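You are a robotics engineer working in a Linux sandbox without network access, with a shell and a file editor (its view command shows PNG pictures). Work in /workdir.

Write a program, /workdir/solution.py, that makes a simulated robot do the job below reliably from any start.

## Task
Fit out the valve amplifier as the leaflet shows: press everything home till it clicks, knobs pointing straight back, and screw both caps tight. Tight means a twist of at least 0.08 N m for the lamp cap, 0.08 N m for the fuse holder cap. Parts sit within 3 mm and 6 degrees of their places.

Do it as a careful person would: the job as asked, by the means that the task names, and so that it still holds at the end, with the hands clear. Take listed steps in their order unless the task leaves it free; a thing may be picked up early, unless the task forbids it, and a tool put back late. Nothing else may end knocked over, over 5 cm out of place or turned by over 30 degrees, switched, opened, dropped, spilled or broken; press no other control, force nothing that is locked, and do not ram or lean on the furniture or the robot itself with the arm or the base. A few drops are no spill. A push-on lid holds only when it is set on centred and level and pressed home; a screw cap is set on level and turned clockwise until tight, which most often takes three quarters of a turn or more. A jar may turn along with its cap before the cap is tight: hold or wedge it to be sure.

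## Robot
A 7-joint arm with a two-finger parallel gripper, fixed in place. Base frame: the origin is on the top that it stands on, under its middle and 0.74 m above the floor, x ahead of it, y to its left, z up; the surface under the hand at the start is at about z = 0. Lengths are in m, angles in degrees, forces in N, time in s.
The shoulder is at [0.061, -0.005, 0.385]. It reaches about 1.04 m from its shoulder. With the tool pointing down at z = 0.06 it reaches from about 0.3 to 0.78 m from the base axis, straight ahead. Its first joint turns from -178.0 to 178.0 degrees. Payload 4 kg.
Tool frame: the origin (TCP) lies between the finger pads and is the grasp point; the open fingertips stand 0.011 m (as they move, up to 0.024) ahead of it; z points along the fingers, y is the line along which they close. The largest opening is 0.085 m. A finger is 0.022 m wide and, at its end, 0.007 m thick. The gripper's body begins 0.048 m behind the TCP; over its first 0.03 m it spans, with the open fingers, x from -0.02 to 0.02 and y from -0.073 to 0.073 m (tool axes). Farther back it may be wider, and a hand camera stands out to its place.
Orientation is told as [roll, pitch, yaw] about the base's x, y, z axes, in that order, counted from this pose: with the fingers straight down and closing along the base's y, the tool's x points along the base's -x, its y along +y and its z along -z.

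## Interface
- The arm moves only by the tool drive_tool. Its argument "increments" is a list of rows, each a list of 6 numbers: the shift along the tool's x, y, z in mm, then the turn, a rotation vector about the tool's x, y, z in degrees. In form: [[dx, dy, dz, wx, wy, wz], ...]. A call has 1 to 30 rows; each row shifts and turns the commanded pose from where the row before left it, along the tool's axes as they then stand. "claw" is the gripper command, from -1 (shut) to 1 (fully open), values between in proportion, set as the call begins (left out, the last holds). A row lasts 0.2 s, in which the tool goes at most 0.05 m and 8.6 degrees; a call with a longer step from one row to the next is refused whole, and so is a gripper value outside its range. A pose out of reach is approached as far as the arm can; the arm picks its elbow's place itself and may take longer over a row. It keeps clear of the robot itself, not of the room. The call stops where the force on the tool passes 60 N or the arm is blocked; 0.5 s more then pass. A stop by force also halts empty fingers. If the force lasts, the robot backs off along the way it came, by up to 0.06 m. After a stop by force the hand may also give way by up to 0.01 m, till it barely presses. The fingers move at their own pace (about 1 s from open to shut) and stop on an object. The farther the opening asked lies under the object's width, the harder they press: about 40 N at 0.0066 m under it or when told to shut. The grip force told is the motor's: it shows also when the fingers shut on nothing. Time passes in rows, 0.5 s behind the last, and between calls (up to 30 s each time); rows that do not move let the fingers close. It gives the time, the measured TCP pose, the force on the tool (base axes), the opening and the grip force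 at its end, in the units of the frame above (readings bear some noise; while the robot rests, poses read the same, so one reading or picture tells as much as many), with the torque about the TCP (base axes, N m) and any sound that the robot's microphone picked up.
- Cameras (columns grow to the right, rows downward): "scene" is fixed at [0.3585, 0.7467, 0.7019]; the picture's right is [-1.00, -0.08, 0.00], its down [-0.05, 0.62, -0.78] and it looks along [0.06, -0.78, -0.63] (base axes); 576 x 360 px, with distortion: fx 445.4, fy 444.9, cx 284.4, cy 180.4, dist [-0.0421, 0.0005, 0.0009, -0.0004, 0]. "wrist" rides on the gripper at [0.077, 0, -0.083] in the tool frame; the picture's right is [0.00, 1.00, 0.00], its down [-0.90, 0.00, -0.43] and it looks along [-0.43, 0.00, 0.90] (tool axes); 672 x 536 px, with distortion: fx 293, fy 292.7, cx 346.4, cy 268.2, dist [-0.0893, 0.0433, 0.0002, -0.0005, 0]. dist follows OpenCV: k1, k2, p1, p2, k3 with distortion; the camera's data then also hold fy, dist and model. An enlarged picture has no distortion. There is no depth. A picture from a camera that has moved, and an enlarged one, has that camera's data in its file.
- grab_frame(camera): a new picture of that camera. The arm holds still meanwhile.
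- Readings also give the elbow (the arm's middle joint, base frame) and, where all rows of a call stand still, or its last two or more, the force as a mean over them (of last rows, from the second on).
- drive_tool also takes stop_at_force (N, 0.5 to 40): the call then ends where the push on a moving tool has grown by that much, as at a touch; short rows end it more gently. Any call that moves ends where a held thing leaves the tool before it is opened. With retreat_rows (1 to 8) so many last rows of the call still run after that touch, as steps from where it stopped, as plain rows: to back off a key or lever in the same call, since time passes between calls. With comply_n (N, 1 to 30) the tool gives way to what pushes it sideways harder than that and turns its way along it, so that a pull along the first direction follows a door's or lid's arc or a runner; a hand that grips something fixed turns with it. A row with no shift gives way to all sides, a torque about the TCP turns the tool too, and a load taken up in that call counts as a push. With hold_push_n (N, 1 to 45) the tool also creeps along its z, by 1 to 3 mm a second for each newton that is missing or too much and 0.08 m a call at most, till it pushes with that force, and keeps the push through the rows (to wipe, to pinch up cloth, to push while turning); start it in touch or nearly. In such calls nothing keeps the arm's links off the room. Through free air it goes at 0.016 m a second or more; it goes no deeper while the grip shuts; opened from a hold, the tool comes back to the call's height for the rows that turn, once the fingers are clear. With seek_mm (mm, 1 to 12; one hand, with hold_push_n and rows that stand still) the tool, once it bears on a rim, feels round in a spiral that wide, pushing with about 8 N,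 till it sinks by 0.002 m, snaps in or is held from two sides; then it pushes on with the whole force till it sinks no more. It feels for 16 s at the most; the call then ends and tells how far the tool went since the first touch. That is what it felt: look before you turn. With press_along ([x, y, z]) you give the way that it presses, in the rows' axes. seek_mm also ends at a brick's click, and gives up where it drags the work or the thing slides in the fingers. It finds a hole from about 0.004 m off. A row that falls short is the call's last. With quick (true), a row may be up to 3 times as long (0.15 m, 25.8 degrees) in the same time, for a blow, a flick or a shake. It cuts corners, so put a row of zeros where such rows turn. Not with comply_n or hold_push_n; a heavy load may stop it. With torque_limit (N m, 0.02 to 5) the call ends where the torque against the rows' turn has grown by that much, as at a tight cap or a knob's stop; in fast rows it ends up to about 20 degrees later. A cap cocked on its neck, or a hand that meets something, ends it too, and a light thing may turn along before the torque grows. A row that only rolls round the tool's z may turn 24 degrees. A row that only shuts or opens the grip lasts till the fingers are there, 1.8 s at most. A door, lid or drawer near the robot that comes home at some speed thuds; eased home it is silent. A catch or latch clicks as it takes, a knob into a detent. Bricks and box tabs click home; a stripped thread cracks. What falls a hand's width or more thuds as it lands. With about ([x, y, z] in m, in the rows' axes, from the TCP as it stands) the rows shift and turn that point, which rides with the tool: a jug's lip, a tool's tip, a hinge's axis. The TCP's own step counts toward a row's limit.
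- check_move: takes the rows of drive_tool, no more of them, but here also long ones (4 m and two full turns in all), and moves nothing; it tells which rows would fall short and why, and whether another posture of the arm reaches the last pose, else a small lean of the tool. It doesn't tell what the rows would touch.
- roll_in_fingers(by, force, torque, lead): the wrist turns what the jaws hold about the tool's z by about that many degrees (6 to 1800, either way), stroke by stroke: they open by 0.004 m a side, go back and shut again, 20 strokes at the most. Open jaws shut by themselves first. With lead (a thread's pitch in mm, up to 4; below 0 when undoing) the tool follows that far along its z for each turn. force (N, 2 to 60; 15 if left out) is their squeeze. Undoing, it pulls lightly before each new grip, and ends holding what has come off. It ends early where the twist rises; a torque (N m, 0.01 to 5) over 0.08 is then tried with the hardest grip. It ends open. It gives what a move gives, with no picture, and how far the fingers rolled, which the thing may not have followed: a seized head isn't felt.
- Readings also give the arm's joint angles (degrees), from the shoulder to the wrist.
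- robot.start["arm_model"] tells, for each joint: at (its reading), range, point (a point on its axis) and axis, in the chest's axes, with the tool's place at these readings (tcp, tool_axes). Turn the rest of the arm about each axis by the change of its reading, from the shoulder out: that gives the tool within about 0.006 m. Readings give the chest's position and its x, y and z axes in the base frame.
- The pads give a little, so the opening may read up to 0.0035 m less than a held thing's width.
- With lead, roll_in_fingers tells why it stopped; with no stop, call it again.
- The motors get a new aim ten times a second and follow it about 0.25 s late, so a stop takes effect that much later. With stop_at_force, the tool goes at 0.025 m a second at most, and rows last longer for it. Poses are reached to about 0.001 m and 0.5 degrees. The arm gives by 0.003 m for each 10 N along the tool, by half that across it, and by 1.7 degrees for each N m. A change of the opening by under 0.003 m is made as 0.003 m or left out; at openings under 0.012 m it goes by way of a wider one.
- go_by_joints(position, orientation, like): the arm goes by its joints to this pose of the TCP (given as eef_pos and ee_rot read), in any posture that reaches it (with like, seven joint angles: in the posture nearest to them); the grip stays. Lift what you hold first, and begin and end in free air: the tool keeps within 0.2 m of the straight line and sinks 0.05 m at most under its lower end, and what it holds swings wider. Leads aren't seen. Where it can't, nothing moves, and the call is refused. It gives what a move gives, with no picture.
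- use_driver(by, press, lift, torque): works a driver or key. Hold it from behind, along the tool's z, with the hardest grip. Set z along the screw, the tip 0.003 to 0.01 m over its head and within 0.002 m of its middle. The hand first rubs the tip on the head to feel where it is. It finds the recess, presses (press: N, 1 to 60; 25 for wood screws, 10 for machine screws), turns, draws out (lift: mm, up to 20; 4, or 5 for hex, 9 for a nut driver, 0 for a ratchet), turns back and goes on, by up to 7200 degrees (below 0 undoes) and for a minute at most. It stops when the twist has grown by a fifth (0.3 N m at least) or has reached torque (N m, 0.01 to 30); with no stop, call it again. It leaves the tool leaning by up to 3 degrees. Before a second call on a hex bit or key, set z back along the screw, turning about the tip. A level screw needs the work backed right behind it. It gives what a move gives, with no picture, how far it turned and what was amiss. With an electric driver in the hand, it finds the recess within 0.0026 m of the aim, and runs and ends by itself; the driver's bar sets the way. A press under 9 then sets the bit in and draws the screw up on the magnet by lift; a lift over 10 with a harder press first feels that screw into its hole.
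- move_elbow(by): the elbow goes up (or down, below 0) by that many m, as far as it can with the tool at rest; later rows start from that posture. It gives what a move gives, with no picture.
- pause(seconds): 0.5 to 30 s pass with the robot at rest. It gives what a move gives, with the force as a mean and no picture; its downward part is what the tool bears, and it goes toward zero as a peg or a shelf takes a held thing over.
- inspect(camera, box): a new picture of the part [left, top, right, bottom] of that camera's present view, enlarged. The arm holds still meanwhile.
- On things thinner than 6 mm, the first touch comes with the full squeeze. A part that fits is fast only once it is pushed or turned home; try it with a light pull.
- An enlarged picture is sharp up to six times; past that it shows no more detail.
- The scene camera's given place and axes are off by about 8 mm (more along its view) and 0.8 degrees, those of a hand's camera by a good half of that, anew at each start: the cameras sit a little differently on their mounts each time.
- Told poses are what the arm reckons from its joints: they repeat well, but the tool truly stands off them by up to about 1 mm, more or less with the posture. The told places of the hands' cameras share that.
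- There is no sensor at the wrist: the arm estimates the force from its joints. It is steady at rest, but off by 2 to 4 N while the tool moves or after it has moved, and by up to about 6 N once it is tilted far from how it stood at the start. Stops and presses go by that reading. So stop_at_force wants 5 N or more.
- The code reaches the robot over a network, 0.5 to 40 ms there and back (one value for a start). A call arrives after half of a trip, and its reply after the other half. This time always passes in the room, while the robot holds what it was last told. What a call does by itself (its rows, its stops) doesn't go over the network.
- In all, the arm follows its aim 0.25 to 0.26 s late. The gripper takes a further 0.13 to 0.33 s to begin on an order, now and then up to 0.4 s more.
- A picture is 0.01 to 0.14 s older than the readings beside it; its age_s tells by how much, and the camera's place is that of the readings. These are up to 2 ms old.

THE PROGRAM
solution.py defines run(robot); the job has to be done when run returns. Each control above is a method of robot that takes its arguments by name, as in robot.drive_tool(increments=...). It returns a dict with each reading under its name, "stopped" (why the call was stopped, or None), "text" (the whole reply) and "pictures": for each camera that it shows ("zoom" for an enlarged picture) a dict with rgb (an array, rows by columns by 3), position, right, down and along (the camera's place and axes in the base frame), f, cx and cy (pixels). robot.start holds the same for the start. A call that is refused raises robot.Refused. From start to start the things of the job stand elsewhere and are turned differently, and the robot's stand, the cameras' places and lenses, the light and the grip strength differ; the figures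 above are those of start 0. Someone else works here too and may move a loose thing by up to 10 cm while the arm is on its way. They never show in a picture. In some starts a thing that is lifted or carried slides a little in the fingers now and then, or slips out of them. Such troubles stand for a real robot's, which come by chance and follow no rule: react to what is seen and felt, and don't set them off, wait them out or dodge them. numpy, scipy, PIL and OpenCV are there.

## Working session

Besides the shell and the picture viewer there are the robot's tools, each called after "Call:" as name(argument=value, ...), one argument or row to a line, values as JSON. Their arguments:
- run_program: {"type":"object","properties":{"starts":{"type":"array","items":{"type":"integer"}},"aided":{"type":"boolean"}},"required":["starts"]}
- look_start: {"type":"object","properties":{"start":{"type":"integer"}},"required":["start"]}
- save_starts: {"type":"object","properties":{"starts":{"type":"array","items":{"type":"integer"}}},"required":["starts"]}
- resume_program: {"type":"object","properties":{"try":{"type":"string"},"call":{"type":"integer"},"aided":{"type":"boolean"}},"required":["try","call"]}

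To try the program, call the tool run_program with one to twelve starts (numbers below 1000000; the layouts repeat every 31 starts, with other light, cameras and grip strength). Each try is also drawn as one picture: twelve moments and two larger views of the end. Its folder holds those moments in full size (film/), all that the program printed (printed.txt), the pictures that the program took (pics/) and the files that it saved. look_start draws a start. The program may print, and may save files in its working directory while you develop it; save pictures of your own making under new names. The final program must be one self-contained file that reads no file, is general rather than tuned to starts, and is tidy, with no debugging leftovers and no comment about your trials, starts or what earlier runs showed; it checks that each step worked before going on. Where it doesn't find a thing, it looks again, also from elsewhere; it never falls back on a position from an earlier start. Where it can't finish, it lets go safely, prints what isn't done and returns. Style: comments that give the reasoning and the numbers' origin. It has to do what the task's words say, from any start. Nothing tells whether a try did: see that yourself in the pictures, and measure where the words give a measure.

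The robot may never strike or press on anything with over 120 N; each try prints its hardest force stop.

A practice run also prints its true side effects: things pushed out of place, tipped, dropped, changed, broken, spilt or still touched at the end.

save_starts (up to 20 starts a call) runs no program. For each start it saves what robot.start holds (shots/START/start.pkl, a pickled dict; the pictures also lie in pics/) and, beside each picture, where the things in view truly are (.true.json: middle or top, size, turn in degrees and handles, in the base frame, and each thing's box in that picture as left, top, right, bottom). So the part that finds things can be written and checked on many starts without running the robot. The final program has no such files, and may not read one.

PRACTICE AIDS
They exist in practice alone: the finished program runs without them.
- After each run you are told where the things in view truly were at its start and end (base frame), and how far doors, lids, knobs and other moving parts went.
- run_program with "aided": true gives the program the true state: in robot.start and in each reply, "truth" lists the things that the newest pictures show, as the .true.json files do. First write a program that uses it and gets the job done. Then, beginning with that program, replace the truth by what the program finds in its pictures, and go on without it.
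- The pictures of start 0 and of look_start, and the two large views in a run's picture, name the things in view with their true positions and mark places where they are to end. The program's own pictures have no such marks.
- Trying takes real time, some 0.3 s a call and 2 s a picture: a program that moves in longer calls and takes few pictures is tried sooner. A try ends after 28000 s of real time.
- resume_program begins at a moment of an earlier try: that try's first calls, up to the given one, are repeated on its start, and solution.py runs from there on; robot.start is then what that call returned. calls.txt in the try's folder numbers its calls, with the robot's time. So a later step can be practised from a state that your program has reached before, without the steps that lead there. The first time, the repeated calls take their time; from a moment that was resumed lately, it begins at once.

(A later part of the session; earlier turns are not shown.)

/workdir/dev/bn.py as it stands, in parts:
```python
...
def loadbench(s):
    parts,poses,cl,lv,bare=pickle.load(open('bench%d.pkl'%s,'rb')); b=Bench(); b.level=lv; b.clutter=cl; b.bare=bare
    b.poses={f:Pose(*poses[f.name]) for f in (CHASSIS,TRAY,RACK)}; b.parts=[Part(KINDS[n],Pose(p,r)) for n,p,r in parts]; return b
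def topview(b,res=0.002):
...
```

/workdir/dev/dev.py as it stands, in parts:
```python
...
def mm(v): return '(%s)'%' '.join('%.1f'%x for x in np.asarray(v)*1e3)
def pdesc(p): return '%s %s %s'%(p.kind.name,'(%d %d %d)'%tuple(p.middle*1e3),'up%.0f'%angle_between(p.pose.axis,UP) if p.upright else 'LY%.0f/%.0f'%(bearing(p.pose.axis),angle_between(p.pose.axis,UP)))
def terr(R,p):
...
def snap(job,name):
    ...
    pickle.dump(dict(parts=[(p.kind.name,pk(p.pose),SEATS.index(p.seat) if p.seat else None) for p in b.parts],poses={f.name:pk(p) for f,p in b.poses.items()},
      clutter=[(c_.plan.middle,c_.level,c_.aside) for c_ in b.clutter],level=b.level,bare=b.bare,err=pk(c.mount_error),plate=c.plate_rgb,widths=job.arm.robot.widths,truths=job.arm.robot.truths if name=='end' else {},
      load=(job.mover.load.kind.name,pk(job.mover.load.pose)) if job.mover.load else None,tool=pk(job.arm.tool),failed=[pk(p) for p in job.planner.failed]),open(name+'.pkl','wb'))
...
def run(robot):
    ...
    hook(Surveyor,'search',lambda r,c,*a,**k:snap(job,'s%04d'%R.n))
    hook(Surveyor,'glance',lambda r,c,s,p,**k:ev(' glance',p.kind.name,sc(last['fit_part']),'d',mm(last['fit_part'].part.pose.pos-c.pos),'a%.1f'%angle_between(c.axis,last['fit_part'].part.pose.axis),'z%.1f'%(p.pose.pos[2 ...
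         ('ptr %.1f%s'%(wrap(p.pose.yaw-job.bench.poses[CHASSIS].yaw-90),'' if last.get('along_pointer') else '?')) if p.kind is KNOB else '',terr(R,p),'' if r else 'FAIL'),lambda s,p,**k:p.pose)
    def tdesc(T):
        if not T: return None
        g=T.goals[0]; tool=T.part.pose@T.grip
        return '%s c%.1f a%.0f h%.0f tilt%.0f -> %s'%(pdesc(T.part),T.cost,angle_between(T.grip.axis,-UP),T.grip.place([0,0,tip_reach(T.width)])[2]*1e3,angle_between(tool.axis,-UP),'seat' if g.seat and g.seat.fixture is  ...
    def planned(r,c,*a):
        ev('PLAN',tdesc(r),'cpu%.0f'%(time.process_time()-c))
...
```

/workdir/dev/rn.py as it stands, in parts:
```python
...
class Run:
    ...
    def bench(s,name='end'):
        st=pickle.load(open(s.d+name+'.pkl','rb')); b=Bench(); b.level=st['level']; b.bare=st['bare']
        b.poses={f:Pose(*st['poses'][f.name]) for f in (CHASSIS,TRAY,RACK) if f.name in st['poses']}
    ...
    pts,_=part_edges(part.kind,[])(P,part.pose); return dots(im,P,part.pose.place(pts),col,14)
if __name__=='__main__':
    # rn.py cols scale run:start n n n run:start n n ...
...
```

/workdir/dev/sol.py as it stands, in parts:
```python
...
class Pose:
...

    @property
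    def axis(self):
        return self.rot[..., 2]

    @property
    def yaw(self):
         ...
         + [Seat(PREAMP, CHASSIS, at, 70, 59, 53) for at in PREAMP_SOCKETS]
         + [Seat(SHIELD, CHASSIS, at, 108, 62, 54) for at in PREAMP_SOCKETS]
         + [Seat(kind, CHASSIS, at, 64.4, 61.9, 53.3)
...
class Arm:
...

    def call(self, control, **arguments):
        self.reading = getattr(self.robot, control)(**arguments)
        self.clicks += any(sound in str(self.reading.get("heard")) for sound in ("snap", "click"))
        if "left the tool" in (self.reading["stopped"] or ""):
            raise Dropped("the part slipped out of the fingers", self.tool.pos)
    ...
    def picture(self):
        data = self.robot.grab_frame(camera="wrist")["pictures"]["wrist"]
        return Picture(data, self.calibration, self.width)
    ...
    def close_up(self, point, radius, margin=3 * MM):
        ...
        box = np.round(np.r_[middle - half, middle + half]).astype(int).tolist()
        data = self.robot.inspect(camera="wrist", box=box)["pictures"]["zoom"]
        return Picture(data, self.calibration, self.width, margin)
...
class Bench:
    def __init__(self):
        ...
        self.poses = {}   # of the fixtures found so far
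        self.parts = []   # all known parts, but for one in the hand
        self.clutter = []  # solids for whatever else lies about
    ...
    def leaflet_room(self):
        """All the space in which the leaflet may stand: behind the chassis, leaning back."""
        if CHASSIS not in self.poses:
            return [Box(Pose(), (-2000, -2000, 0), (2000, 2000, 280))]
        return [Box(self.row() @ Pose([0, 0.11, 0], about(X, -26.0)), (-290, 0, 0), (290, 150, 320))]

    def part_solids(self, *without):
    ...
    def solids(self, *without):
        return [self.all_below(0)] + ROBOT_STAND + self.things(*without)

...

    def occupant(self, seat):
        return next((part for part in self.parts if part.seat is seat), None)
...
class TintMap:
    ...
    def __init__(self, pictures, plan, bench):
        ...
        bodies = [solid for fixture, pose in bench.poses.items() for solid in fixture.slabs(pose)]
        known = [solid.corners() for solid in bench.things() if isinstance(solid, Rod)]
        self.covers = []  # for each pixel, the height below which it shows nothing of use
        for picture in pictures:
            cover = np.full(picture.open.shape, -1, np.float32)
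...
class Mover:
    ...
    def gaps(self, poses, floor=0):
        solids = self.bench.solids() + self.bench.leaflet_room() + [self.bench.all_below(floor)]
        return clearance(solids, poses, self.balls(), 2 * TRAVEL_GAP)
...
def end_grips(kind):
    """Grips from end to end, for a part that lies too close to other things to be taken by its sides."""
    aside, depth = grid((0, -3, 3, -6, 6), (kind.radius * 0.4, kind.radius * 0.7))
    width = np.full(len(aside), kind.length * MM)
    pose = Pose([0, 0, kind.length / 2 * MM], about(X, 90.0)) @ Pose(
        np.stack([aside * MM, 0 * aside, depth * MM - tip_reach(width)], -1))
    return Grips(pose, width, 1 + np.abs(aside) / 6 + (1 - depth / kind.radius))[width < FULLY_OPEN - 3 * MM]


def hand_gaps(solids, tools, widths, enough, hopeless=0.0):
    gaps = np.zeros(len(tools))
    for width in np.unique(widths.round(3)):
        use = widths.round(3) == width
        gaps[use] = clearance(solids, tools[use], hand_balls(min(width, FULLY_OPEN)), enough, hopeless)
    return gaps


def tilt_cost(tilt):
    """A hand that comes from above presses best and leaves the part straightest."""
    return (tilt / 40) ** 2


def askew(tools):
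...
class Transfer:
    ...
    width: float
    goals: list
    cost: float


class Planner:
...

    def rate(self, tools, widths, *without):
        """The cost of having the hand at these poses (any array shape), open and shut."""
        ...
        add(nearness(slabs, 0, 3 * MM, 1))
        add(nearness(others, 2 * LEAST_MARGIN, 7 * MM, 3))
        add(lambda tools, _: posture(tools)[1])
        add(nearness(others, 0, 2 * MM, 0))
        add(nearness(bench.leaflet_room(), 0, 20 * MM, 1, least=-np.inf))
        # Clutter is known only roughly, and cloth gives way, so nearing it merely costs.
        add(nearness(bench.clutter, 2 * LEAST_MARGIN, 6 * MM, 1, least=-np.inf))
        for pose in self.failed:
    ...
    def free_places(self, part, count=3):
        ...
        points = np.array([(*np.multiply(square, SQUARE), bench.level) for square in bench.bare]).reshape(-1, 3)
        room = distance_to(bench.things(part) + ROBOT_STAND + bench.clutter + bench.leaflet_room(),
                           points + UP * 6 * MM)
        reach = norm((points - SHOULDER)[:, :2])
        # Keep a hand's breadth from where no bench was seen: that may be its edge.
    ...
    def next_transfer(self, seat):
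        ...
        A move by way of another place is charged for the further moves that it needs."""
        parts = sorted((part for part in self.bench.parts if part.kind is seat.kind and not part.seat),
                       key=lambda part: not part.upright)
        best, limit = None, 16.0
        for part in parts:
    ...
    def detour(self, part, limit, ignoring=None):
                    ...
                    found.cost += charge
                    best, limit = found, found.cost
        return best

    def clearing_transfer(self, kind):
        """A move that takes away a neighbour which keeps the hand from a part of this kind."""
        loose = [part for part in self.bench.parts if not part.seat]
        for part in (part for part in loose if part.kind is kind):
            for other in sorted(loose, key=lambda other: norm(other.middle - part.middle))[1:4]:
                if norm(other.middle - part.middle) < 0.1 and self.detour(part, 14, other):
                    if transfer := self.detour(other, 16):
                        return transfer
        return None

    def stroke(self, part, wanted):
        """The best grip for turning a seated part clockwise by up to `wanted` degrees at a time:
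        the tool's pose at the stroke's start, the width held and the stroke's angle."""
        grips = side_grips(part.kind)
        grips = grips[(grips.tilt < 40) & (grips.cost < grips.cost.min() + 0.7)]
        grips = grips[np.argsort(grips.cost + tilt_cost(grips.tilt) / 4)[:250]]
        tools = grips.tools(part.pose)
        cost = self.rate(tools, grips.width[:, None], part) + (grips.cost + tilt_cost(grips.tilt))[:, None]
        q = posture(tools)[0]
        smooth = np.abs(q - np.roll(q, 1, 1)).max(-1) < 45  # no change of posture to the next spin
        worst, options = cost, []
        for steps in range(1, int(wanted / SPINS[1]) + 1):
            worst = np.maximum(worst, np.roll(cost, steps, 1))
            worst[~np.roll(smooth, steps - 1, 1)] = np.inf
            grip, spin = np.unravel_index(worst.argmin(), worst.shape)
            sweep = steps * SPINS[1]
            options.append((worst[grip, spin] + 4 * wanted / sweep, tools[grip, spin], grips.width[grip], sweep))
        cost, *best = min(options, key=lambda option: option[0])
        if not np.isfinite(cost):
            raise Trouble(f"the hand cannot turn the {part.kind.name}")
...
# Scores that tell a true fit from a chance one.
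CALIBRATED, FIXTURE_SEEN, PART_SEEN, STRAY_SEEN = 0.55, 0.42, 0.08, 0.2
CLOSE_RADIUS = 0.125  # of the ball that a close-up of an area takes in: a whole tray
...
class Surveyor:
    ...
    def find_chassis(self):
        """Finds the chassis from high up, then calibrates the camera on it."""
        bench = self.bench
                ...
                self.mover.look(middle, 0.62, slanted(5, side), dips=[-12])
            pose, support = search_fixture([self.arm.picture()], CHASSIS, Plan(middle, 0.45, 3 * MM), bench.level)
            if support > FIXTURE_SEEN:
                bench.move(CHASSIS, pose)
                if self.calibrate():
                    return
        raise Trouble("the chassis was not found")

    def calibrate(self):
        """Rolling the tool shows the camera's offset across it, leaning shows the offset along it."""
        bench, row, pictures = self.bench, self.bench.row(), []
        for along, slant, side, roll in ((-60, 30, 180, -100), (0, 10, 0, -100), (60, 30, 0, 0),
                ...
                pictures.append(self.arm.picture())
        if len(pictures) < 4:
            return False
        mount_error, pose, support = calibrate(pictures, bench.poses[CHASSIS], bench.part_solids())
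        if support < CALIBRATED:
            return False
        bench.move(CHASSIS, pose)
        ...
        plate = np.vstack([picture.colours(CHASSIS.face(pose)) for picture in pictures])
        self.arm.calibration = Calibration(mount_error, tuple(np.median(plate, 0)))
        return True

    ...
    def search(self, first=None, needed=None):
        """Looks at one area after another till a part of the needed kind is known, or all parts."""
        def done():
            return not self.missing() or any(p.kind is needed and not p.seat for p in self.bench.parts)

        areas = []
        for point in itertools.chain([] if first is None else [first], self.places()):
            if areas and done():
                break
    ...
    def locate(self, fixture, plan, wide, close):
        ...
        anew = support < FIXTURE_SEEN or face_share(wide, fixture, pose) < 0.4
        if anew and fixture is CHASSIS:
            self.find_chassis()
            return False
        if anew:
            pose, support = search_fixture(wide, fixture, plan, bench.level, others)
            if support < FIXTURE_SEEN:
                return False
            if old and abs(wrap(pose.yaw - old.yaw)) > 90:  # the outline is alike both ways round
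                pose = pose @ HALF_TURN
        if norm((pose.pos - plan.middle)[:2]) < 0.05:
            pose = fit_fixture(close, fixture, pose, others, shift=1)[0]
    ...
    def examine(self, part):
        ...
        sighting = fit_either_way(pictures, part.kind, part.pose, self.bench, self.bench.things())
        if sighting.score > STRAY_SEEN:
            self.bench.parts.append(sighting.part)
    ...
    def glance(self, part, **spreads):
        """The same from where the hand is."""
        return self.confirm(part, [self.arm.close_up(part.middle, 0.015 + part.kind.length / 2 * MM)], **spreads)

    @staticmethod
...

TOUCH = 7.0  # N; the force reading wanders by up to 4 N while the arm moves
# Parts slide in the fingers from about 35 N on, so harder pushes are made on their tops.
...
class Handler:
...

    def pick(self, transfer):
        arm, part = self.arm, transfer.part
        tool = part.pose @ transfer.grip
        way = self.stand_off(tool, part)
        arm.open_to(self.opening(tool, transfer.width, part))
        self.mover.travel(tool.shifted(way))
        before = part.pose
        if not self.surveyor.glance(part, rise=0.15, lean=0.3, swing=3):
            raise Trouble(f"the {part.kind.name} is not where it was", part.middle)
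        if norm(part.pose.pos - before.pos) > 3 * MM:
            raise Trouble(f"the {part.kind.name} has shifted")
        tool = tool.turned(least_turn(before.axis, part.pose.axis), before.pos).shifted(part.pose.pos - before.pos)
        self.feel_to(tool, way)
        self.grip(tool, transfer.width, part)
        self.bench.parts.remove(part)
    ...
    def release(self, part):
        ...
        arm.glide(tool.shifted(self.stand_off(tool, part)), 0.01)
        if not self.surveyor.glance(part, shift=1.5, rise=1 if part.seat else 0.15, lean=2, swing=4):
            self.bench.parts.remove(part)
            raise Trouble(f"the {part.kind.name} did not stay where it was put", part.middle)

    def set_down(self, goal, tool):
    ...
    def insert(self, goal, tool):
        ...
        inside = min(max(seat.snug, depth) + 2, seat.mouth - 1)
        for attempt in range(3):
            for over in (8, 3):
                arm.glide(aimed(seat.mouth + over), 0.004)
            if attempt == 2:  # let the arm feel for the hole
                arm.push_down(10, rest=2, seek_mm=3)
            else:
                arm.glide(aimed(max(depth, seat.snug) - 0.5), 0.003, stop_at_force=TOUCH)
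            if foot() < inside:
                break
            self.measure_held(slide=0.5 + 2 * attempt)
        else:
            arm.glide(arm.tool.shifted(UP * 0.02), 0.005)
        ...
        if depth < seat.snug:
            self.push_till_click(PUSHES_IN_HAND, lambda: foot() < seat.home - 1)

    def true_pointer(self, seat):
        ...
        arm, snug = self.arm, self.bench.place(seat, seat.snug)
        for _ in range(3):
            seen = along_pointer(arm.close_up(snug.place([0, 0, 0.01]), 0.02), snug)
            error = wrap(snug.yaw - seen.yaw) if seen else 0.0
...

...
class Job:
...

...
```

View /workdir/view/a.png

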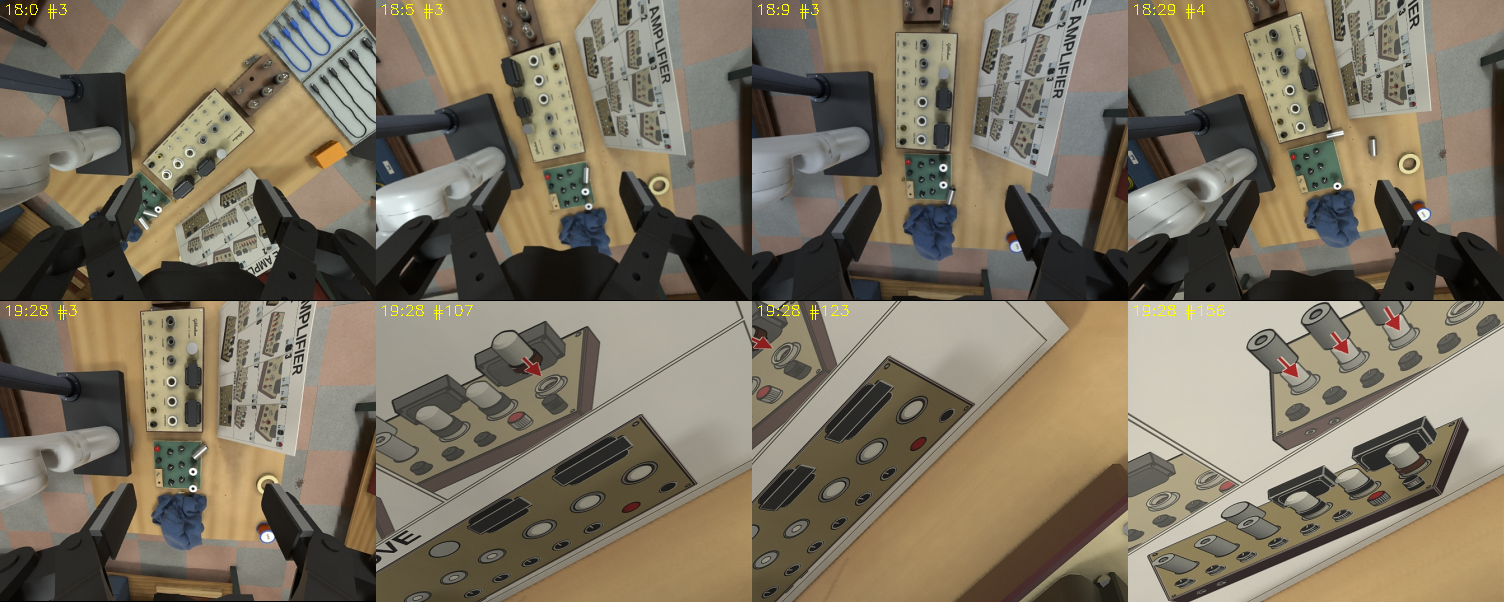

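```bash
cd /workdir; python3 - <<'E'
def sub(p,a,b,n=1):
    s=open('src/'+p).read(); assert s.count(a)>=1,(p,a); open('src/'+p,'w').write(s.replace(a,b))
sub('25_pictures.py',"""        self.pose = self.told @ calibration.mount_error
""","")
sub('25_pictures.py',"""    def tone(self):""","""    @property
    def pose(self):
        return self.told @ self.calibration.mount_error

    def tone(self):""")
sub('30_things.py',"""RACK = Fixture("rack", "rack", 20, (176, 124), rectangle(0, 0, 20, 176, 124, 3))
""","""RACK = Fixture("rack", "rack", 20, (176, 124), rectangle(0, 0, 20, 176, 124, 3))

# The leaflet stands behind the chassis and leans back. Its frame is at the middle of its foot.
LEAFLET_FACE, LEAFLET_HALF, LEAFLET_HEIGHT = Pose(rot=about(X, -28.4)), 210, 301


def leaflet_solid(pose, margin):
    return Box(pose @ LEAFLET_FACE, (-LEAFLET_HALF - margin, -margin, 0),
               (LEAFLET_HALF + margin, 60 + margin, LEAFLET_HEIGHT + margin / 4))
""")
sub('40_vision.py',"""def calibrate(pictures""",'''def search_leaflet(pictures, row):
    """The leaflet's pose behind the chassis, or None: where pictures show paper just inside the
    lower part of its outline and the bench just outside."""
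    pose = row @ Pose([0, 0.19, 0])
    for step, count in ((12.0, 10), (3.0, 4)):
        steps = np.arange(-count, count + 1) * step
        x, y, yaw = grid(steps * MM, steps * MM, steps / 4)
        poses, score = pose @ level_pose(x, y, 0, yaw), 0
        foot, side = np.linspace(-0.9, 0.9, 12) * LEAFLET_HALF, np.linspace(20, 120, 6)
        inner, outer = ((poses @ LEAFLET_FACE).place(MM * np.array(
            [(x, 0, inset) for x in foot] + [(way * (LEAFLET_HALF - inset), 0, z) for z in side for way in (1, -1)]))
            for inset in (step + 1, -step - 1))
        for picture in pictures:
            inside, beside = (sample(picture.tints * (picture.open[..., None] > 0), picture.project(points)) / 255
                              for points in (inner, outer))
            score = np.maximum(score, (inside[..., GREY] - inside[..., BLACK]) * beside[..., WOOD])
        pose, support = poses[score.mean(1).argmax()], score.mean(1).max()
    return pose if support > 0.4 else None


def calibrate(pictures''')
E
./build.sh -n; cd dev; cat > c2.py <<'E'
from rn import *
import sv, sol
ims=[]
def test(P,row,name):
    t=time.time(); pose=search_leaflet(P,row); im=bgr(P[0])
    if pose:
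        l=row.inverse()@pose; print(name,(l.pos*1e3).round(),round(float(l.yaw),1),'%.1fs'%(time.time()-t))
        e=np.array([(x,0,z) for x in np.linspace(-210,210,30) for z in (0,301)]+[(x,0,z) for z in np.linspace(0,301,20) for x in (-210,210)])
        dots(im,P[0],(pose@LEAFLET_FACE).place(e*MM),r=36)
    else: print(name,None)
    ims.append(im)
for r in ['18:29','19:28']:
    R=Run(r); calls=sorted(R.files); test([R.pic(c) for c in calls[:7]],R.bench().row(),r)
for s in sv.RUNS:
    if s in(28,): continue
    b,raw,pic=sv.loadrun(s); test([pic(i) for i in range(7)],b.row(),s)
sheet(ims,'../view/a.png',5,0.45,[str(i) for i in range(len(ims))])
E
python3 c2.py
```

```text
18:29 [-42. 172.   0.] -2.3 0.5s
19:28 [  3. 151.   0.] 0.0 0.4s
0 [120. 204.   0.] -1.5 0.4s
10 [ 63. 163.   0.] 7.5 0.4s
13 [108. 154.   0.] 3.0 0.4s
16 [-28. 158.   0.] 9.8 0.4s
17 [ 69. 160.   0.] -0.0 0.4s
19 [-18. 175.   0.] 0.7 0.4s
25 [ 48. 157.   0.] -0.8 0.4s
5 [-12. 163.   0.] 3.8 0.4s
9 [-42. 178.   0.] -1.5 0.4s
22 [ 63. 166.   0.] 3.8 0.5s
26 [ 60. 145.   0.] -6.0 0.6s
```

View /workdir/view/a.png

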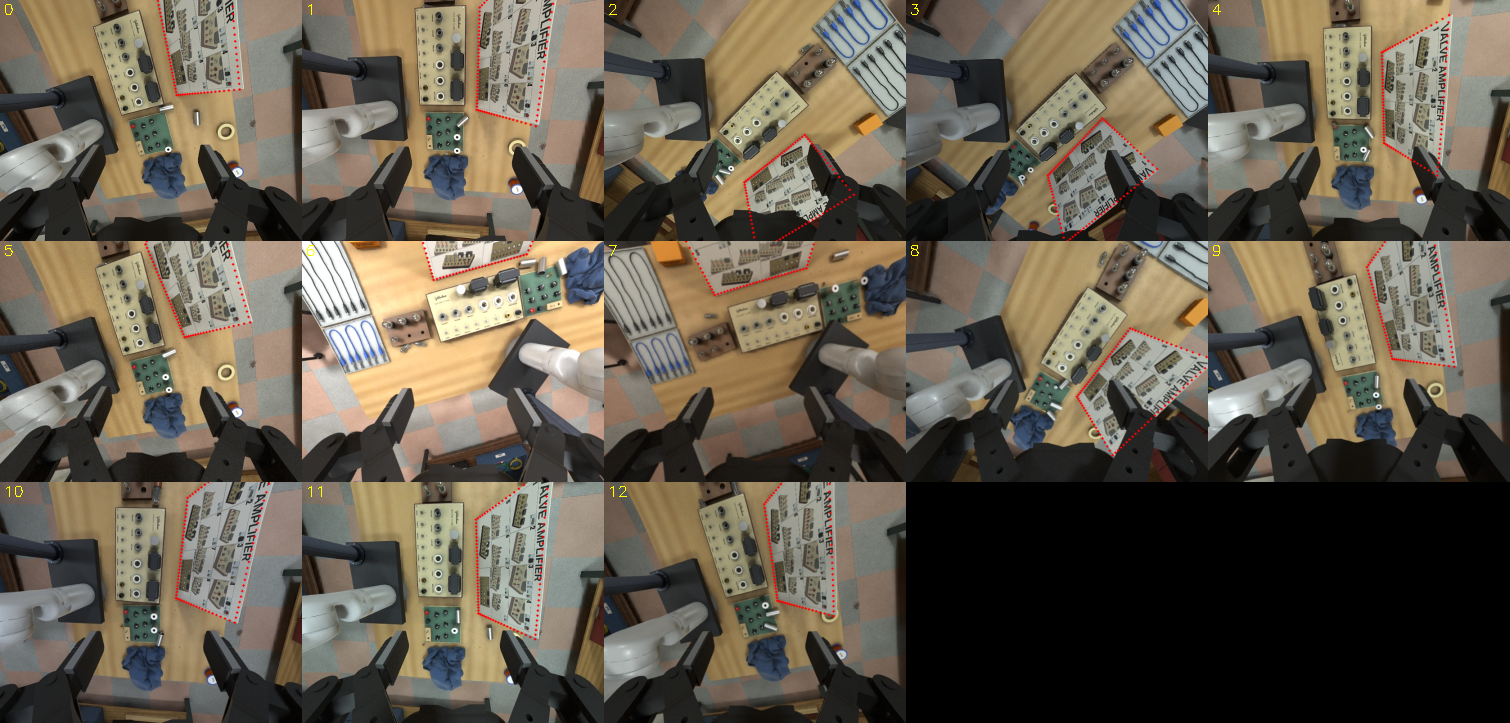

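```bash
cd /workdir; cat > dev/ed.py <<'E'
def sub(p,a,b):
    import glob
    p=glob.glob('/workdir/src/%s*'%p)[0] if not p.startswith('dev') else '/workdir/'+p
    s=open(p).read(); assert s.count(a)==1,(p,a,s.count(a)); open(p,'w').write(s.replace(a,b))
E
cd dev; python3 - <<'E'
from ed import sub
sub('40',"for step, count in ((12.0, 10), (3.0, 4)):","for step, count in ((12.0, 13), (3.0, 4)):")
sub('40',"""            inside, beside = (sample(picture.tints * (picture.open[..., None] > 0), picture.project(points)) / 255
                              for points in (inner, outer))
""","""            tints = picture.tints * (picture.open[..., None] > 0)
            inside, beside = (sample(tints, picture.project(points)) / 255 for points in (inner, outer))
""")
sub('35',"Seat(SHIELD, CHASSIS, at, 108, 62, 54)","Seat(SHIELD, CHASSIS, at, 108, 62, 52.3)")
# bench
sub('55',"""        self.parts = []   # all""","""        self.leaflet = None  # its pose, once found
        self.parts = []   # all""")
sub('55','''        """All the space in which the leaflet may stand: behind the chassis, leaning back."""
        if CHASSIS not in self.poses:
            return [Box(Pose(), (-2000, -2000, 0), (2000, 2000, 280))]
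        return [Box(self.row() @ Pose([0, 0.11, 0], about(X, -26.0)), (-290, 0, 0), (290, 150, 320))]
''','''        """The space in which the leaflet may stand, for all that is known so far."""
        if self.leaflet:
            return leaflet_solid(self.leaflet, 8)
        if CHASSIS in self.poses:
            return Box(self.row() @ Pose([0, 0.11, 0]) @ LEAFLET_FACE, (-370, 0, 0), (370, 150, 320))
        return self.all_below(280)
''')
sub('55',"return [self.all_below(0)] + ROBOT_STAND","return [self.all_below(0), self.leaflet_room()] + ROBOT_STAND")
sub('57',"""isinstance(solid, Rod)]
""","""isinstance(solid, Rod)]
        known += [leaflet_solid(bench.leaflet, 2).corners()] if bench.leaflet else []
""")
sub('60',"self.bench.solids() + self.bench.leaflet_room() + [self","self.bench.solids() + [self")
# arm
sub('50','''    def call(self, control, **arguments):
        self.reading = getattr(self.robot, control)(**arguments)
        self.clicks += any(sound in str(self.reading.get("heard")) for sound in ("snap", "click"))
''','''    def ask(self, control, **arguments):
        reply = getattr(self.robot, control)(**arguments)
        self.clicks += any(sound in str(reply.get("heard")) for sound in ("snap", "click"))
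        return reply

    def call(self, control, **arguments):
        self.reading = self.ask(control, **arguments)
''')
sub('50','self.robot.grab_frame(camera="wrist")','self.ask("grab_frame", camera="wrist")')
sub('50','self.robot.inspect(camera="wrist", box=box)','self.ask("inspect", camera="wrist", box=box)')
# grips
sub('65','''    """Grips from end to end, for a part that lies too close to other things to be taken by its sides."""
    aside, depth = grid((0, -3, 3, -6, 6), (kind.radius * 0.4, kind.radius * 0.7))
    width = np.full(len(aside), kind.length * MM)
    pose = Pose([0, 0, kind.length / 2 * MM], about(X, 90.0)) @ Pose(
        np.stack([aside * MM, 0 * aside, depth * MM - tip_reach(width)], -1))
    return Grips(pose, width, 1 + np.abs(aside) / 6 + (1 - depth / kind.radius))[width < FULLY_OPEN - 3 * MM]
''','''    """Grips from end to end, for a part that lies too close to other things to be taken by its sides.
    The fingers may stand off its middle and skewed to it, as long as both ends stay on the pads."""
    aside, skew, spin, depth = grid((0, -2, 2, -4, 4, -6, 6), (0, -7, 7, -13, 13), (0, SPINS[1] / 2), (0.35, 0.6))
    off = np.abs(aside) + kind.length / 2 * np.abs(np.sin(np.radians(skew)))
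    width = np.full(len(aside), kind.length * MM)
    pose = (Pose([0, 0, kind.length / 2 * MM], about(UP, spin) @ about(X, 90.0) @ about(UP, skew))
            @ Pose(np.stack([aside * MM, 0 * aside, depth * kind.radius * MM - tip_reach(width)], -1)))
    return Grips(pose, width, 2 + off / 6 - depth)[(off < PAD_HALF - 2) & (width < FULLY_OPEN - 3 * MM)]


def saddles(part):
    """Tool poses at which the tips of the half-open fingers rest astride a lying part, and their
    opening. Leaning sideways by more than a little would roll the part out from under them."""
    kind = part.kind
    width = round(1.2 * kind.radius) * MM
    share, pitch, roll, flip = grid((0.35, 0.5, 0.65), (0, -15, 15), (0, -7, 7), (0, 180))
    over = (np.sqrt(kind.radius ** 2 - (width / 2 / MM) ** 2) + PAD_HALF * np.abs(np.sin(np.radians(pitch)))) * MM
    crest = Pose(part.pose.place(np.outer(share, UP) * kind.length * MM),
                 about(UP, bearing(part.pose.axis) + flip) @ about(X, roll))
    return crest @ Pose(np.outer(over, UP), POINTING_DOWN @ about(Y, pitch)) @ Pose(-UP * tip_reach(width)), width
''')
sub('65',"""    goals: list
    cost: float
""","""    goals: list
    cost: float
    drag: np.ndarray = None  # the shift, if the part is dragged instead of lifted
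""")
sub('65',"""        add(nearness(bench.leaflet_room(), 0, 20 * MM, 1, least=-np.inf))
""","")
sub('65',"""        room = distance_to(bench.things(part) + ROBOT_STAND + bench.clutter + bench.leaflet_room(),
                           points + UP * 6 * MM)
""","""        room = distance_to(bench.solids(part)[1:] + bench.clutter, points + UP * 6 * MM)
""")
sub('65',"""                    best, limit = found, found.cost
        return best
""",'''                    best, limit = found, found.cost
        return self.drag(part, limit, ignoring) or best

    def drag(self, part, limit, ignoring, charge=5.0, ample=20 * MM):
        """The cheapest way to drag a lying part out of a tight place, or None."""
        bench, bottom = self.bench, part.middle[2] - part.kind.radius * MM
        if not part.lying or limit < charge + 1 or not self.liftable(part, ignoring):
            return None
        walls = [solid for solid in bench.solids(part, ignoring) + bench.clutter
                 if not isinstance(solid, Box) or solid.top > bottom + 2 * MM]
        shifts = heading(np.arange(0, 360, 10))[:, None] * np.arange(0, 0.13, 0.005)[:, None]
        room = clearance(walls, part.pose.shifted(shifts.reshape(-1, 3)), part.kind.balls, ample)
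        room = room.reshape(shifts.shape[:2])
        # It must not be pressed against anything or go over an edge, and has to gain room.
        level = np.abs(bench.ground(part.middle + shifts) - bottom) < 3 * MM
        passable = np.minimum.accumulate(level & (room > min(room[0, 0], 0) - MM), 1)
        sideways = norm(np.cross(unit(shifts), part.pose.axis))
        costs = np.where(passable & (room > room[0, 0] + 8 * MM),
                         charge + 10 * norm(shifts) + 4 * (1 - room / ample) ** 2 + 2 * sideways ** 2, np.inf)
        tools, width = saddles(part)
        best = None
        for k in np.argsort(costs, None)[:15]:
            shift = shifts.reshape(-1, 3)[k]
            if costs.flat[k] < limit:
                way = tools[None].shifted(np.linspace(0, 1, 6)[:, None, None] * shift)
                total = (costs.flat[k] + self.rate(way, width, part, ignoring, margin=0).max(0)
                         + tilt_cost(2 * angle_between(tools.axis, -UP)) + askew(tools) / 7)
                if total.min() < limit:
                    limit = total.min()
                    best = Transfer(part, part.pose.inverse() @ tools[total.argmin()], width, [], limit, shift)
        return best
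''')
sub('65',"def rate(self, tools, widths, *without):","def rate(self, tools, widths, *without, margin=LEAST_MARGIN):")
sub('65',"nearness(others, 2 * LEAST_MARGIN, 7 * MM, 3)","nearness(others, 2 * margin, 7 * MM, 3)")
sub('65',"nearness(bench.clutter, 2 * LEAST_MARGIN, 6 * MM","nearness(bench.clutter, 2 * margin, 6 * MM")
# survey
sub('70','''            pose, support = search_fixture([self.arm.picture()], CHASSIS, Plan(middle, 0.45, 3 * MM), bench.level)
            if support > FIXTURE_SEEN:
                bench.move(CHASSIS, pose)
                if self.calibrate():
                    return
''','''            overview = self.arm.picture()
            pose, support = search_fixture([overview], CHASSIS, Plan(middle, 0.45, 3 * MM), bench.level)
            if support > FIXTURE_SEEN:
                bench.move(CHASSIS, pose)
                if pictures := self.calibrate():
                    bench.leaflet = search_leaflet([overview] + pictures, bench.row()) or bench.leaflet
                    return
''')
sub('70','"""Finds the chassis from high up, then calibrates the camera on it."""','"""Finds the chassis from high up, calibrates the camera on it, and finds the leaflet."""')
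sub('70','''        """Rolling the tool shows the camera's offset across it, leaning shows the offset along it."""''','''        """Rolling the tool shows the camera's offset across it, leaning shows the offset along it.
        Gives the pictures taken, or None if they don't agree."""''')
sub('70',"""        if len(pictures) < 4:
            return False""","""        if len(pictures) < 4:
            return None""")
sub('70',"""        if support < CALIBRATED:
            return False""","""        if support < CALIBRATED:
            return None""")
sub('70',"""        self.arm.calibration = Calibration(mount_error, tuple(np.median(plate, 0)))
        return True""","""        self.arm.calibration.mount_error = mount_error
        self.arm.calibration.plate_rgb = tuple(np.median(plate, 0))
        return pictures""")
sub('70',"""        if anew and fixture is CHASSIS:
            self.find_chassis()
            return False
        if anew:
            pose, support = search_fixture(wide, fixture, plan, bench.level, others)
            if support < FIXTURE_SEEN:
                return False
""","""        if anew:
            pose, support = search_fixture(wide, fixture, plan, bench.level, others)
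            if support < FIXTURE_SEEN:
                if fixture is CHASSIS:
                    self.find_chassis()
                return False
""")
sub('70',"""        if sighting.score > STRAY_SEEN:""","""        if sighting.score > STRAY_SEEN and len(pictures) > 1:""")
sub('70',"0.55, 0.42, 0.08, 0.2","0.55, 0.42, 0.08, 0.14")
sub('70','''        """The same from where the hand is."""
        return self.confirm(part, [self.arm.close_up(part.middle, 0.015 + part.kind.length / 2 * MM)], **spreads)
''','''        """The same from where the hand is. A part that isn't there is struck from the record."""
        picture = self.arm.close_up(part.middle, 0.015 + part.kind.length / 2 * MM)
        if not self.confirm(part, [picture], **spreads):
            self.bench.parts.remove(part)
            raise Trouble(f"the {part.kind.name} is not where it should be", part.middle)
''')
# handling
sub('80','''    def pick(self, transfer):
        arm, part = self.arm, transfer.part
        tool = part.pose @ transfer.grip
        way = self.stand_off(tool, part)
        arm.open_to(self.opening(tool, transfer.width, part))
        self.mover.travel(tool.shifted(way))
        before = part.pose
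        if not self.surveyor.glance(part, rise=0.15, lean=0.3, swing=3):
            raise Trouble(f"the {part.kind.name} is not where it was", part.middle)
        if norm(part.pose.pos - before.pos) > 3 * MM:
            raise Trouble(f"the {part.kind.name} has shifted")
        tool = tool.turned(least_turn(before.axis, part.pose.axis), before.pos).shifted(part.pose.pos - before.pos)
        self.feel_to(tool, way)
''','''    def hover(self, transfer, opening):
        """Goes over a part and checks its place. Gives the tool's pose on it, and the way out."""
        part, before = transfer.part, transfer.part.pose
        tool = before @ transfer.grip
        way = self.stand_off(tool, part)
        self.arm.open_to(opening)
        self.mover.travel(tool.shifted(way))
        self.surveyor.glance(part, rise=0.15, lean=0.3, swing=3)
        if norm(part.pose.pos - before.pos) > 3 * MM:
            raise Trouble(f"the {part.kind.name} has shifted")
        tool = tool.turned(least_turn(before.axis, part.pose.axis), before.pos)
        return tool.shifted(part.pose.pos - before.pos), way

    def drag(self, transfer):
        """The fingertips grip better than the bench does, so the part goes along with them."""
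        arm, part = self.arm, transfer.part
        tool, way = self.hover(transfer, transfer.width)
        self.feel_to(tool.shifted(UP * MM), way)
        arm.push_down(DRAGGING, rest=6)
        arm.push_down(DRAGGING, list(straight_way(arm.tool, arm.tool.shifted(transfer.drag), 0.005)))
        arm.glide(arm.tool.shifted(way), 0.01)
        part.pose = part.pose.shifted(transfer.drag)
        self.planner.failed.append(tool)  # in case that it has stayed behind
        self.surveyor.glance(part, shift=3, swing=10)

    def pick(self, transfer):
        arm, part = self.arm, transfer.part
        tool, way = self.hover(transfer, self.opening(part.pose @ transfer.grip, transfer.width, part))
        self.feel_to(tool, way)
''')
sub('80',"TOUCH = 7.0  # N; the force reading wanders by up to 4 N while the arm moves","TOUCH, DRAGGING = 7.0, 6.0  # N; the force reading wanders by up to 4 N while the arm moves")
sub('80','''        if not self.surveyor.glance(part, shift=1.5, rise=1 if part.seat else 0.15, lean=2, swing=4):
            self.bench.parts.remove(part)
            raise Trouble(f"the {part.kind.name} did not stay where it was put", part.middle)
''','''        self.surveyor.glance(part, shift=1.5, rise=1 if part.seat else 0.15, lean=2, swing=6)
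''')
sub('80','''        for attempt in range(3):
            for over in (8, 3):
                arm.glide(aimed(seat.mouth + over), 0.004)
            if attempt == 2:  # let the arm feel for the hole
                arm.push_down(10, rest=2, seek_mm=3)
            else:
                arm.glide(aimed(max(depth, seat.snug) - 0.5), 0.003, stop_at_force=TOUCH)
            if foot() < inside:
                break
            self.measure_held(slide=0.5 + 2 * attempt)
''','''        for _ in range(3):
            for over in (8, 3):
                arm.glide(aimed(seat.mouth + over), 0.004)
            arm.glide(aimed(max(depth, seat.snug) - 0.5), 0.003, stop_at_force=TOUCH)
            if foot() > inside:  # it has come down on a rim: let the arm feel for the hole
                arm.push_down(10, rest=2, seek_mm=3)
            if foot() < inside:
                break
            self.measure_held()
''')
sub('80',"lambda: foot() < seat.home - 1)","lambda: foot() < seat.home - 2)")
# job
sub('90','''        if not any(part.kind is seat.kind and not part.seat for part in self.bench.parts):
            self.surveyor.search(needed=seat.kind)
        transfer = self.planner.next_transfer(seat) or self.planner.clearing_transfer(seat.kind)
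        if not transfer:
            raise Trouble(f"no {seat.kind.name} is within the fingers' reach")
        self.handler.pick(transfer)
        self.goals = transfer.goals

    def unload(self):
        """Puts the held part where it was meant to go or, if that has failed, down anywhere."""
        goals, self.goals = self.goals, []
        held = self.handler.held()
        self.handler.put(goals or self.planner.standing_goals(held) + self.planner.lying_goals(held))
''','''        if not self.bench.loose(seat.kind):
            self.surveyor.search(needed=seat.kind)
        if not self.bench.loose(seat.kind):
            raise Trouble(f"no {seat.kind.name} is to be seen")
        transfer = self.planner.next_transfer(seat) or self.planner.clearing_transfer(seat.kind)
        if not transfer:
            raise Trouble(f"the fingers cannot get at the {seat.kind.name}", self.bench.loose(seat.kind)[0].middle)
        if transfer.goals:
            self.handler.pick(transfer)
            self.plans = [lambda: transfer.goals]
            if transfer.goals[0].seat is seat:  # a second try, wherever the chassis may be by then
                self.plans.append(lambda: self.planner.seat_goals(seat))
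        else:
            self.handler.drag(transfer)

    def unload(self):
        """Puts the held part where it was meant to go or, if that has failed, down anywhere."""
        held = self.handler.held()
        self.handler.put(self.plans.pop(0)() if self.plans else
                         self.planner.standing_goals(held) + self.planner.lying_goals(held))
''')
sub('90',"self.goals = []  # for the part in the hand","self.plans = []  # functions that give the goals for the part in the hand, try by try")
sub('90',"""                self.goals = []
""","""                self.plans = []
""")
sub('90','''            handler.press_on_top(part)
        else:
            return self.check_pointer(part) if seat.kind is KNOB else True
        part.pose''','''            handler.press_on_top(part)
            if not part.clicked:  # it counts as loose again, so it is taken out and set in anew
                part.seat = None
                raise Trouble(f"the {seat.kind.name} does not click", part.middle)
        else:
            return self.check_pointer(part) if seat.kind is KNOB else True
        part.pose''')
sub('55',"    def occupant(self, seat):","""    def loose(self, kind):
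        return [part for part in self.parts if part.kind is kind and not part.seat]

    def occupant(self, seat):""")
sub('65',"""        parts = sorted((part for part in self.bench.parts if part.kind is seat.kind and not part.seat),
                       key=lambda part: not part.upright)
""","""        parts = sorted(self.bench.loose(seat.kind), key=lambda part: not part.upright)
""")
sub('65',"for part in (part for part in loose if part.kind is kind):","for part in self.bench.loose(kind):")
sub('70',"""        def done():
            return not self.missing() or any(p.kind is needed and not p.seat for p in self.bench.parts)

""","")
sub('70',"if areas and done():","if areas and (not self.missing() or self.bench.loose(needed)):")
# dev
sub('dev/dev.py',"""hook(Surveyor,'glance',lambda r,c,s,p,**k:ev(""","""hook(Surveyor,'confirm',lambda r,c,s,p,P,**k:(len(P)==1 or not r) and ev(""")
sub('dev/dev.py',"lambda s,p,**k:p.pose)","lambda s,p,P,**k:p.pose)")
sub('dev/dev.py',"g=T.goals[0]; tool=T.part.pose@T.grip","tool=T.part.pose@T.grip\n        if not T.goals: return '%s c%.1f DRAG %s tilt%.0f'%(pdesc(T.part),T.cost,mm(T.drag),angle_between(tool.axis,-UP))\n        g=T.goals[0]")
sub('dev/dev.py',"return '%s c%.1f a%.0f h%.0f tilt%.0f -> %s'%(pdesc(T.part),T.cost,","return '%s c%.1f %sa%.0f h%.0f tilt%.0f -> %s'%(pdesc(T.part),T.cost,'END ' if abs(T.grip.rot[2,1])>.7 else '',")
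sub('dev/dev.py',"level=b.level,bare=b.bare,","level=b.level,bare=b.bare,leaflet=b.leaflet and pk(b.leaflet),")
sub('dev/rn.py',"b.bare=st['bare']","b.bare=st['bare']; b.leaflet=Pose(*st['leaflet']) if st.get('leaflet') else None")
E
cd ..; ./build.sh -n; cd dev; cat > p2.py <<'E'
from rn import *
import bn,sv
def pdesc(p): return '%s %s %s'%(p.kind.name,'(%d %d %d)'%tuple(p.middle*1e3),'up' if p.upright else 'LY%.0f'%(bearing(p.pose.axis)))
def tdesc(T):
    if not T: return None
    tool=T.part.pose@T.grip
    if not T.goals: return '%s c%.1f DRAG %s tilt%.0f'%(T.part.kind.name,T.cost,(T.drag[:2]*1e3).round(),angle_between(tool.axis,-UP))
    g=T.goals[0]
    return '%s c%.1f %sa%.0f h%.0f tilt%.0f -> %s'%(T.part.kind.name+'*'*int(T.part.lying),T.cost,'END ' if abs(T.grip.rot[2,1])>.7 else '',angle_between(T.grip.axis,-UP),T.grip.place([0,0,tip_reach(T.width)])[2]*1e3,angle_between(tool.axis,-UP),'seat' if g.seat and g.seat.fixture is CHASSIS else 'stand' if g.pose.axis[2]>.7 else 'lay')
def simulate(b,name,show=4):
    pl=Planner(b); t0=time.time()
    for seat in SEATS:
        out=[]
        while not b.occupant(seat) and len(out)<6:
            t=time.time(); T=pl.next_transfer(seat) or pl.clearing_transfer(seat.kind); out.append('%s t%.0f'%(tdesc(T),time.time()-t))
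            if not T: break
            if not T.goals: T.part.pose=T.part.pose.shifted(T.drag); continue
            b.parts.remove(T.part); g,tool=pl.placing(Part(T.part.kind,T.grip.inverse()),T.width,T.goals); b.parts.append(T.part); T.part.pose=g.pose
            if g.seat is seat: T.part.seat=seat; T.part.pose=b.place(seat,seat.home)
        if not b.occupant(seat): p=b.loose(seat.kind)[0]; p.seat=seat; p.pose=b.place(seat,seat.home)
        if len(out)>1 or not T or T.cost>show: print(name,SEATS.index(seat),' | '.join(out),flush=True)
if __name__=='__main__':
  for s in sys.argv[1:]:
    if ':' in s: R=Run(s.split('/')[0]); b=R.bench(s.split('/')[1])
    else:
        s=int(s); b=bn.loadbench(s); _,raw,pic=sv.loadrun(s); b.leaflet=search_leaflet([pic(i) for i in range(7)],b.row())
    simulate(b,s)
E
(python3 p2.py 28 26 5 13 16 9 > /tmp/a.txt 2>&1 &  python3 p2.py 0 10 25 17 19 22 > /tmp/b.txt 2>&1; wait); cat /tmp/a.txt /tmp/b.txt
```

```text
Traceback (most recent call last):
  File "/workdir/dev/p2.py", line 27, in <module>
    simulate(b,s)
    ~~~~~~~~^^^^^
  File "/workdir/dev/p2.py", line 15, in simulate
    t=time.time(); T=pl.next_transfer(seat) or pl.clearing_transfer(seat.kind); out.append('%s t%.0f'%(tdesc(T),time.time()-t))
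                     ~~~~~~~~~~~~~~~~^^^^^^
  File "/workdir/dev/sol.py", line 1799, in next_transfer
    if limit > 4 and (detour := self.detour(part, limit)):
                                ~~~~~~~~~~~^^^^^^^^^^^^^
  File "/workdir/dev/sol.py", line 1808, in detour
    found = self.transfer(part, goals(part), grips(part.kind), limit - charge, ignoring)
                                ~~~~~^^^^^^
  File "/workdir/dev/sol.py", line 1757, in standing_goals
    + [Goal(Pose(point), kind.length / kind.radii[0] / 5) for point in self.free_places(part)])
                                                                       ~~~~~~~~~~~~~~~~^^^^^^
  File "/workdir/dev/sol.py", line 1779, in free_places
    inland = (norm(points[:, None] - points) < 2.2 * SQUARE).sum(1) >= 11
                   ~~~~~~~~~~~~~~~~^~~~~~~~
numpy._core._exceptions._ArrayMemoryError: Unable to allocate 98.5 GiB for an array with shape (66378, 66378, 3) and data type float64
Traceback (most recent call last):
  File "/workdir/dev/p2.py", line 27, in <module>
    simulate(b,s)
    ~~~~~~~~^^^^^
  File "/workdir/dev/p2.py", line 15, in simulate
    t=time.time(); T=pl.next_transfer(seat) or pl.clearing_transfer(seat.kind); out.append('%s t%.0f'%(tdesc(T),time.time()-t))
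                     ~~~~~~~~~~~~~~~~^^^^^^
  File "/workdir/dev/sol.py", line 1799, in next_transfer
    if limit > 4 and (detour := self.detour(part, limit)):
                                ~~~~~~~~~~~^^^^^^^^^^^^^
  File "/workdir/dev/sol.py", line 1808, in detour
    found = self.transfer(part, goals(part), grips(part.kind), limit - charge, ignoring)
                                ~~~~~^^^^^^
  File "/workdir/dev/sol.py", line 1757, in standing_goals
    + [Goal(Pose(point), kind.length / kind.radii[0] / 5) for point in self.free_places(part)])
                                                                       ~~~~~~~~~~~~~~~~^^^^^^
  File "/workdir/dev/sol.py", line 1779, in free_places
    inland = (norm(points[:, None] - points) < 2.2 * SQUARE).sum(1) >= 11
                   ~~~~~~~~~~~~~~~~^~~~~~~~
numpy._core._exceptions._ArrayMemoryError: Unable to allocate 89.7 GiB for an array with shape (63344, 63344, 3) and data type float64
```

```bash
cd /workdir/dev; python3 - <<'E'
from ed import sub
sub('dev/bn.py',"b.bare=bare\n","sq,h=np.unique(np.round(np.array(bare)[:,:2]/SQUARE),axis=0,return_counts=True); b.bare=set(map(tuple,sq[h>0.85*225]))\n")
E
(python3 p2.py 28 26 5 13 16 9 > /tmp/a.txt 2>&1 &  python3 p2.py 0 10 25 17 19 22 > /tmp/b.txt 2>&1; wait); cat /tmp/a.txt /tmp/b.txt | sed 's/ valve//g'
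```

```text
28 7 bulb c13.7 DRAG [-105.    0.] tilt17 t4 | bulb* c4.8 a22 h13 tilt66 -> seat t1
28 12 rectifier c4.4 a0 h40 tilt0 -> stand t7 | preamp* c8.7 END a90 h28 tilt15 -> lay t3 | preamp* c3.8 a52 h31 tilt38 -> seat t0
28 15 shield* c4.2 a68 h40 tilt22 -> seat t1
26 12 preamp c6.2 DRAG [-22.  39.] tilt15 t3 | preamp* c4.1 a52 h34 tilt37 -> seat t1
26 17 power* c6.2 END a90 h40 tilt8 -> lay t3 | power* c1.5 a37 h46 tilt56 -> seat t0
26 18 rectifier* c5.4 a105 h80 tilt14 -> lay t3 | rectifier* c1.7 a37 h46 tilt55 -> seat t0
5 7 bulb c5.3 DRAG [-23.   9.] tilt0 t2 | bulb* c6.5 a45 h13 tilt45 -> seat t2
5 12 preamp* c8.1 END a90 h27 tilt8 -> lay t3 | preamp* c2.8 a37 h27 tilt53 -> seat t0
13 12 preamp c8.4 DRAG [-105.    0.] tilt7 t4 | preamp* c5.0 a90 h31 tilt1 -> lay t2 | preamp* c3.8 a37 h31 tilt53 -> seat t0
13 15 shield* c4.8 a30 h28 tilt62 -> seat t1
16 7 bulb* c11.7 a68 h13 tilt21 -> stand t3 | bulb c1.5 a22 h17 tilt22 -> seat t4
16 12 preamp* c6.5 END a90 h28 tilt15 -> lay t4 | preamp* c3.7 a45 h31 tilt45 -> seat t1
9 7 bulb* c5.3 a37 h12 tilt63 -> seat t2
9 12 preamp* c5.9 END a90 h27 tilt1 -> lay t3 | preamp* c3.1 a37 h31 tilt53 -> seat t0
9 18 rectifier c5.6 DRAG [15. 42.] tilt0 t3 | rectifier* c2.7 a52 h45 tilt39 -> seat t0
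0 7 bulb c6.6 DRAG [ 15. -26.] tilt15 t3 | shield c3.4 a0 h20 tilt0 -> stand t4 | bulb* c12.1 a68 h13 tilt20 -> stand t2 | bulb c1.6 a22 h17 tilt22 -> seat t3
0 12 preamp c5.5 DRAG [-33. -12.] tilt0 t3 | preamp* c3.9 a52 h31 tilt39 -> seat t0
10 7 bulb c8.5 DRAG [28. 10.] tilt7 t3 | bulb* c9.8 a68 h13 tilt20 -> stand t2 | bulb c1.5 a22 h18 tilt22 -> seat t4
10 15 shield* c4.1 a68 h32 tilt22 -> seat t1
25 7 shield* c5.8 a90 h40 tilt15 -> lay t5 | bulb* c11.9 a52 h13 tilt37 -> seat t3
25 12 preamp* c5.3 a90 h41 tilt1 -> lay t3 | preamp* c2.1 a30 h28 tilt60 -> seat t0
25 15 shield* c4.6 a105 h36 tilt4 -> lay t3 | shield* c1.4 a30 h24 tilt60 -> seat t0
17 7 bulb* c10.8 a68 h13 tilt21 -> stand t2 | bulb c1.5 a22 h17 tilt22 -> seat t2
17 11 preamp* c5.2 a60 h41 tilt30 -> seat t5
17 12 preamp c5.4 DRAG [-34.  -6.] tilt0 t4 | preamp* c4.6 a52 h31 tilt37 -> seat t1
17 15 shield* c4.7 a105 h36 tilt16 -> lay t2 | shield* c1.1 a30 h24 tilt60 -> seat t0
19 7 shield c3.4 a8 h20 tilt8 -> stand t7 | bulb* c4.8 a60 h27 tilt1 -> seat t2
19 12 preamp* c4.9 a60 h34 tilt30 -> seat t1
22 7 bulb c5.2 DRAG [ -3. -15.] tilt0 t2 | None t2
22 12 preamp c6.2 DRAG [-10.  11.] tilt0 t2 | preamp* c5.7 a90 h41 tilt1 -> lay t2 | preamp* c3.1 a37 h31 tilt53 -> seat t0
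22 15 shield* c4.1 a90 h32 tilt0 -> lay t1 | shield* c1.7 a30 h24 tilt60 -> seat t0
```

```bash
cd /workdir/dev; python3 - <<'E'
from ed import sub
sub('65',"Pose([0, 0, -0.028])","Pose([0, 0, -0.033])")
sub('65',"charge=5.0","charge=6.0")
E
cd ..; ./build.sh -n; cd dev; (python3 p2.py 28 16 5 22 > /tmp/a.txt 2>&1 &  python3 p2.py 0 10 25 17 > /tmp/b.txt 2>&1; wait); cat /tmp/a.txt /tmp/b.txt | sed 's/ valve//g' | grep -v "^[0-9]* 1[0-9] "
```

```text
28 7 bulb* c12.7 END a90 h13 tilt8 -> lay t5 | bulb* c5.3 a30 h13 tilt58 -> seat t2
16 7 bulb* c7.8 a90 h22 tilt1 -> lay t5 | bulb* c5.3 a30 h13 tilt58 -> seat t2
5 7 bulb c6.3 DRAG [-23.   9.] tilt0 t4 | bulb* c6.5 a45 h13 tilt45 -> seat t4
22 7 bulb c6.2 DRAG [ -3. -15.] tilt0 t4 | bulb* c9.1 a90 h13 tilt2 -> lay t4 | bulb* c4.9 a22 h13 tilt66 -> seat t1
0 7 bulb c7.6 DRAG [ 15. -26.] tilt15 t4 | bulb* c7.4 a90 h23 tilt2 -> lay t4 | bulb* c5.2 a37 h13 tilt50 -> seat t3
10 7 bulb* c8.9 a75 h-0 tilt13 -> lay t4 | bulb* c6.2 a30 h13 tilt58 -> seat t3
25 7 shield* c5.8 a90 h40 tilt15 -> lay t7 | bulb* c7.8 a90 h18 tilt1 -> lay t5 | bulb* c5.8 a37 h13 tilt50 -> seat t3
17 7 bulb* c7.5 a90 h23 tilt1 -> lay t5 | bulb* c5.2 a30 h13 tilt58 -> seat t2
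```

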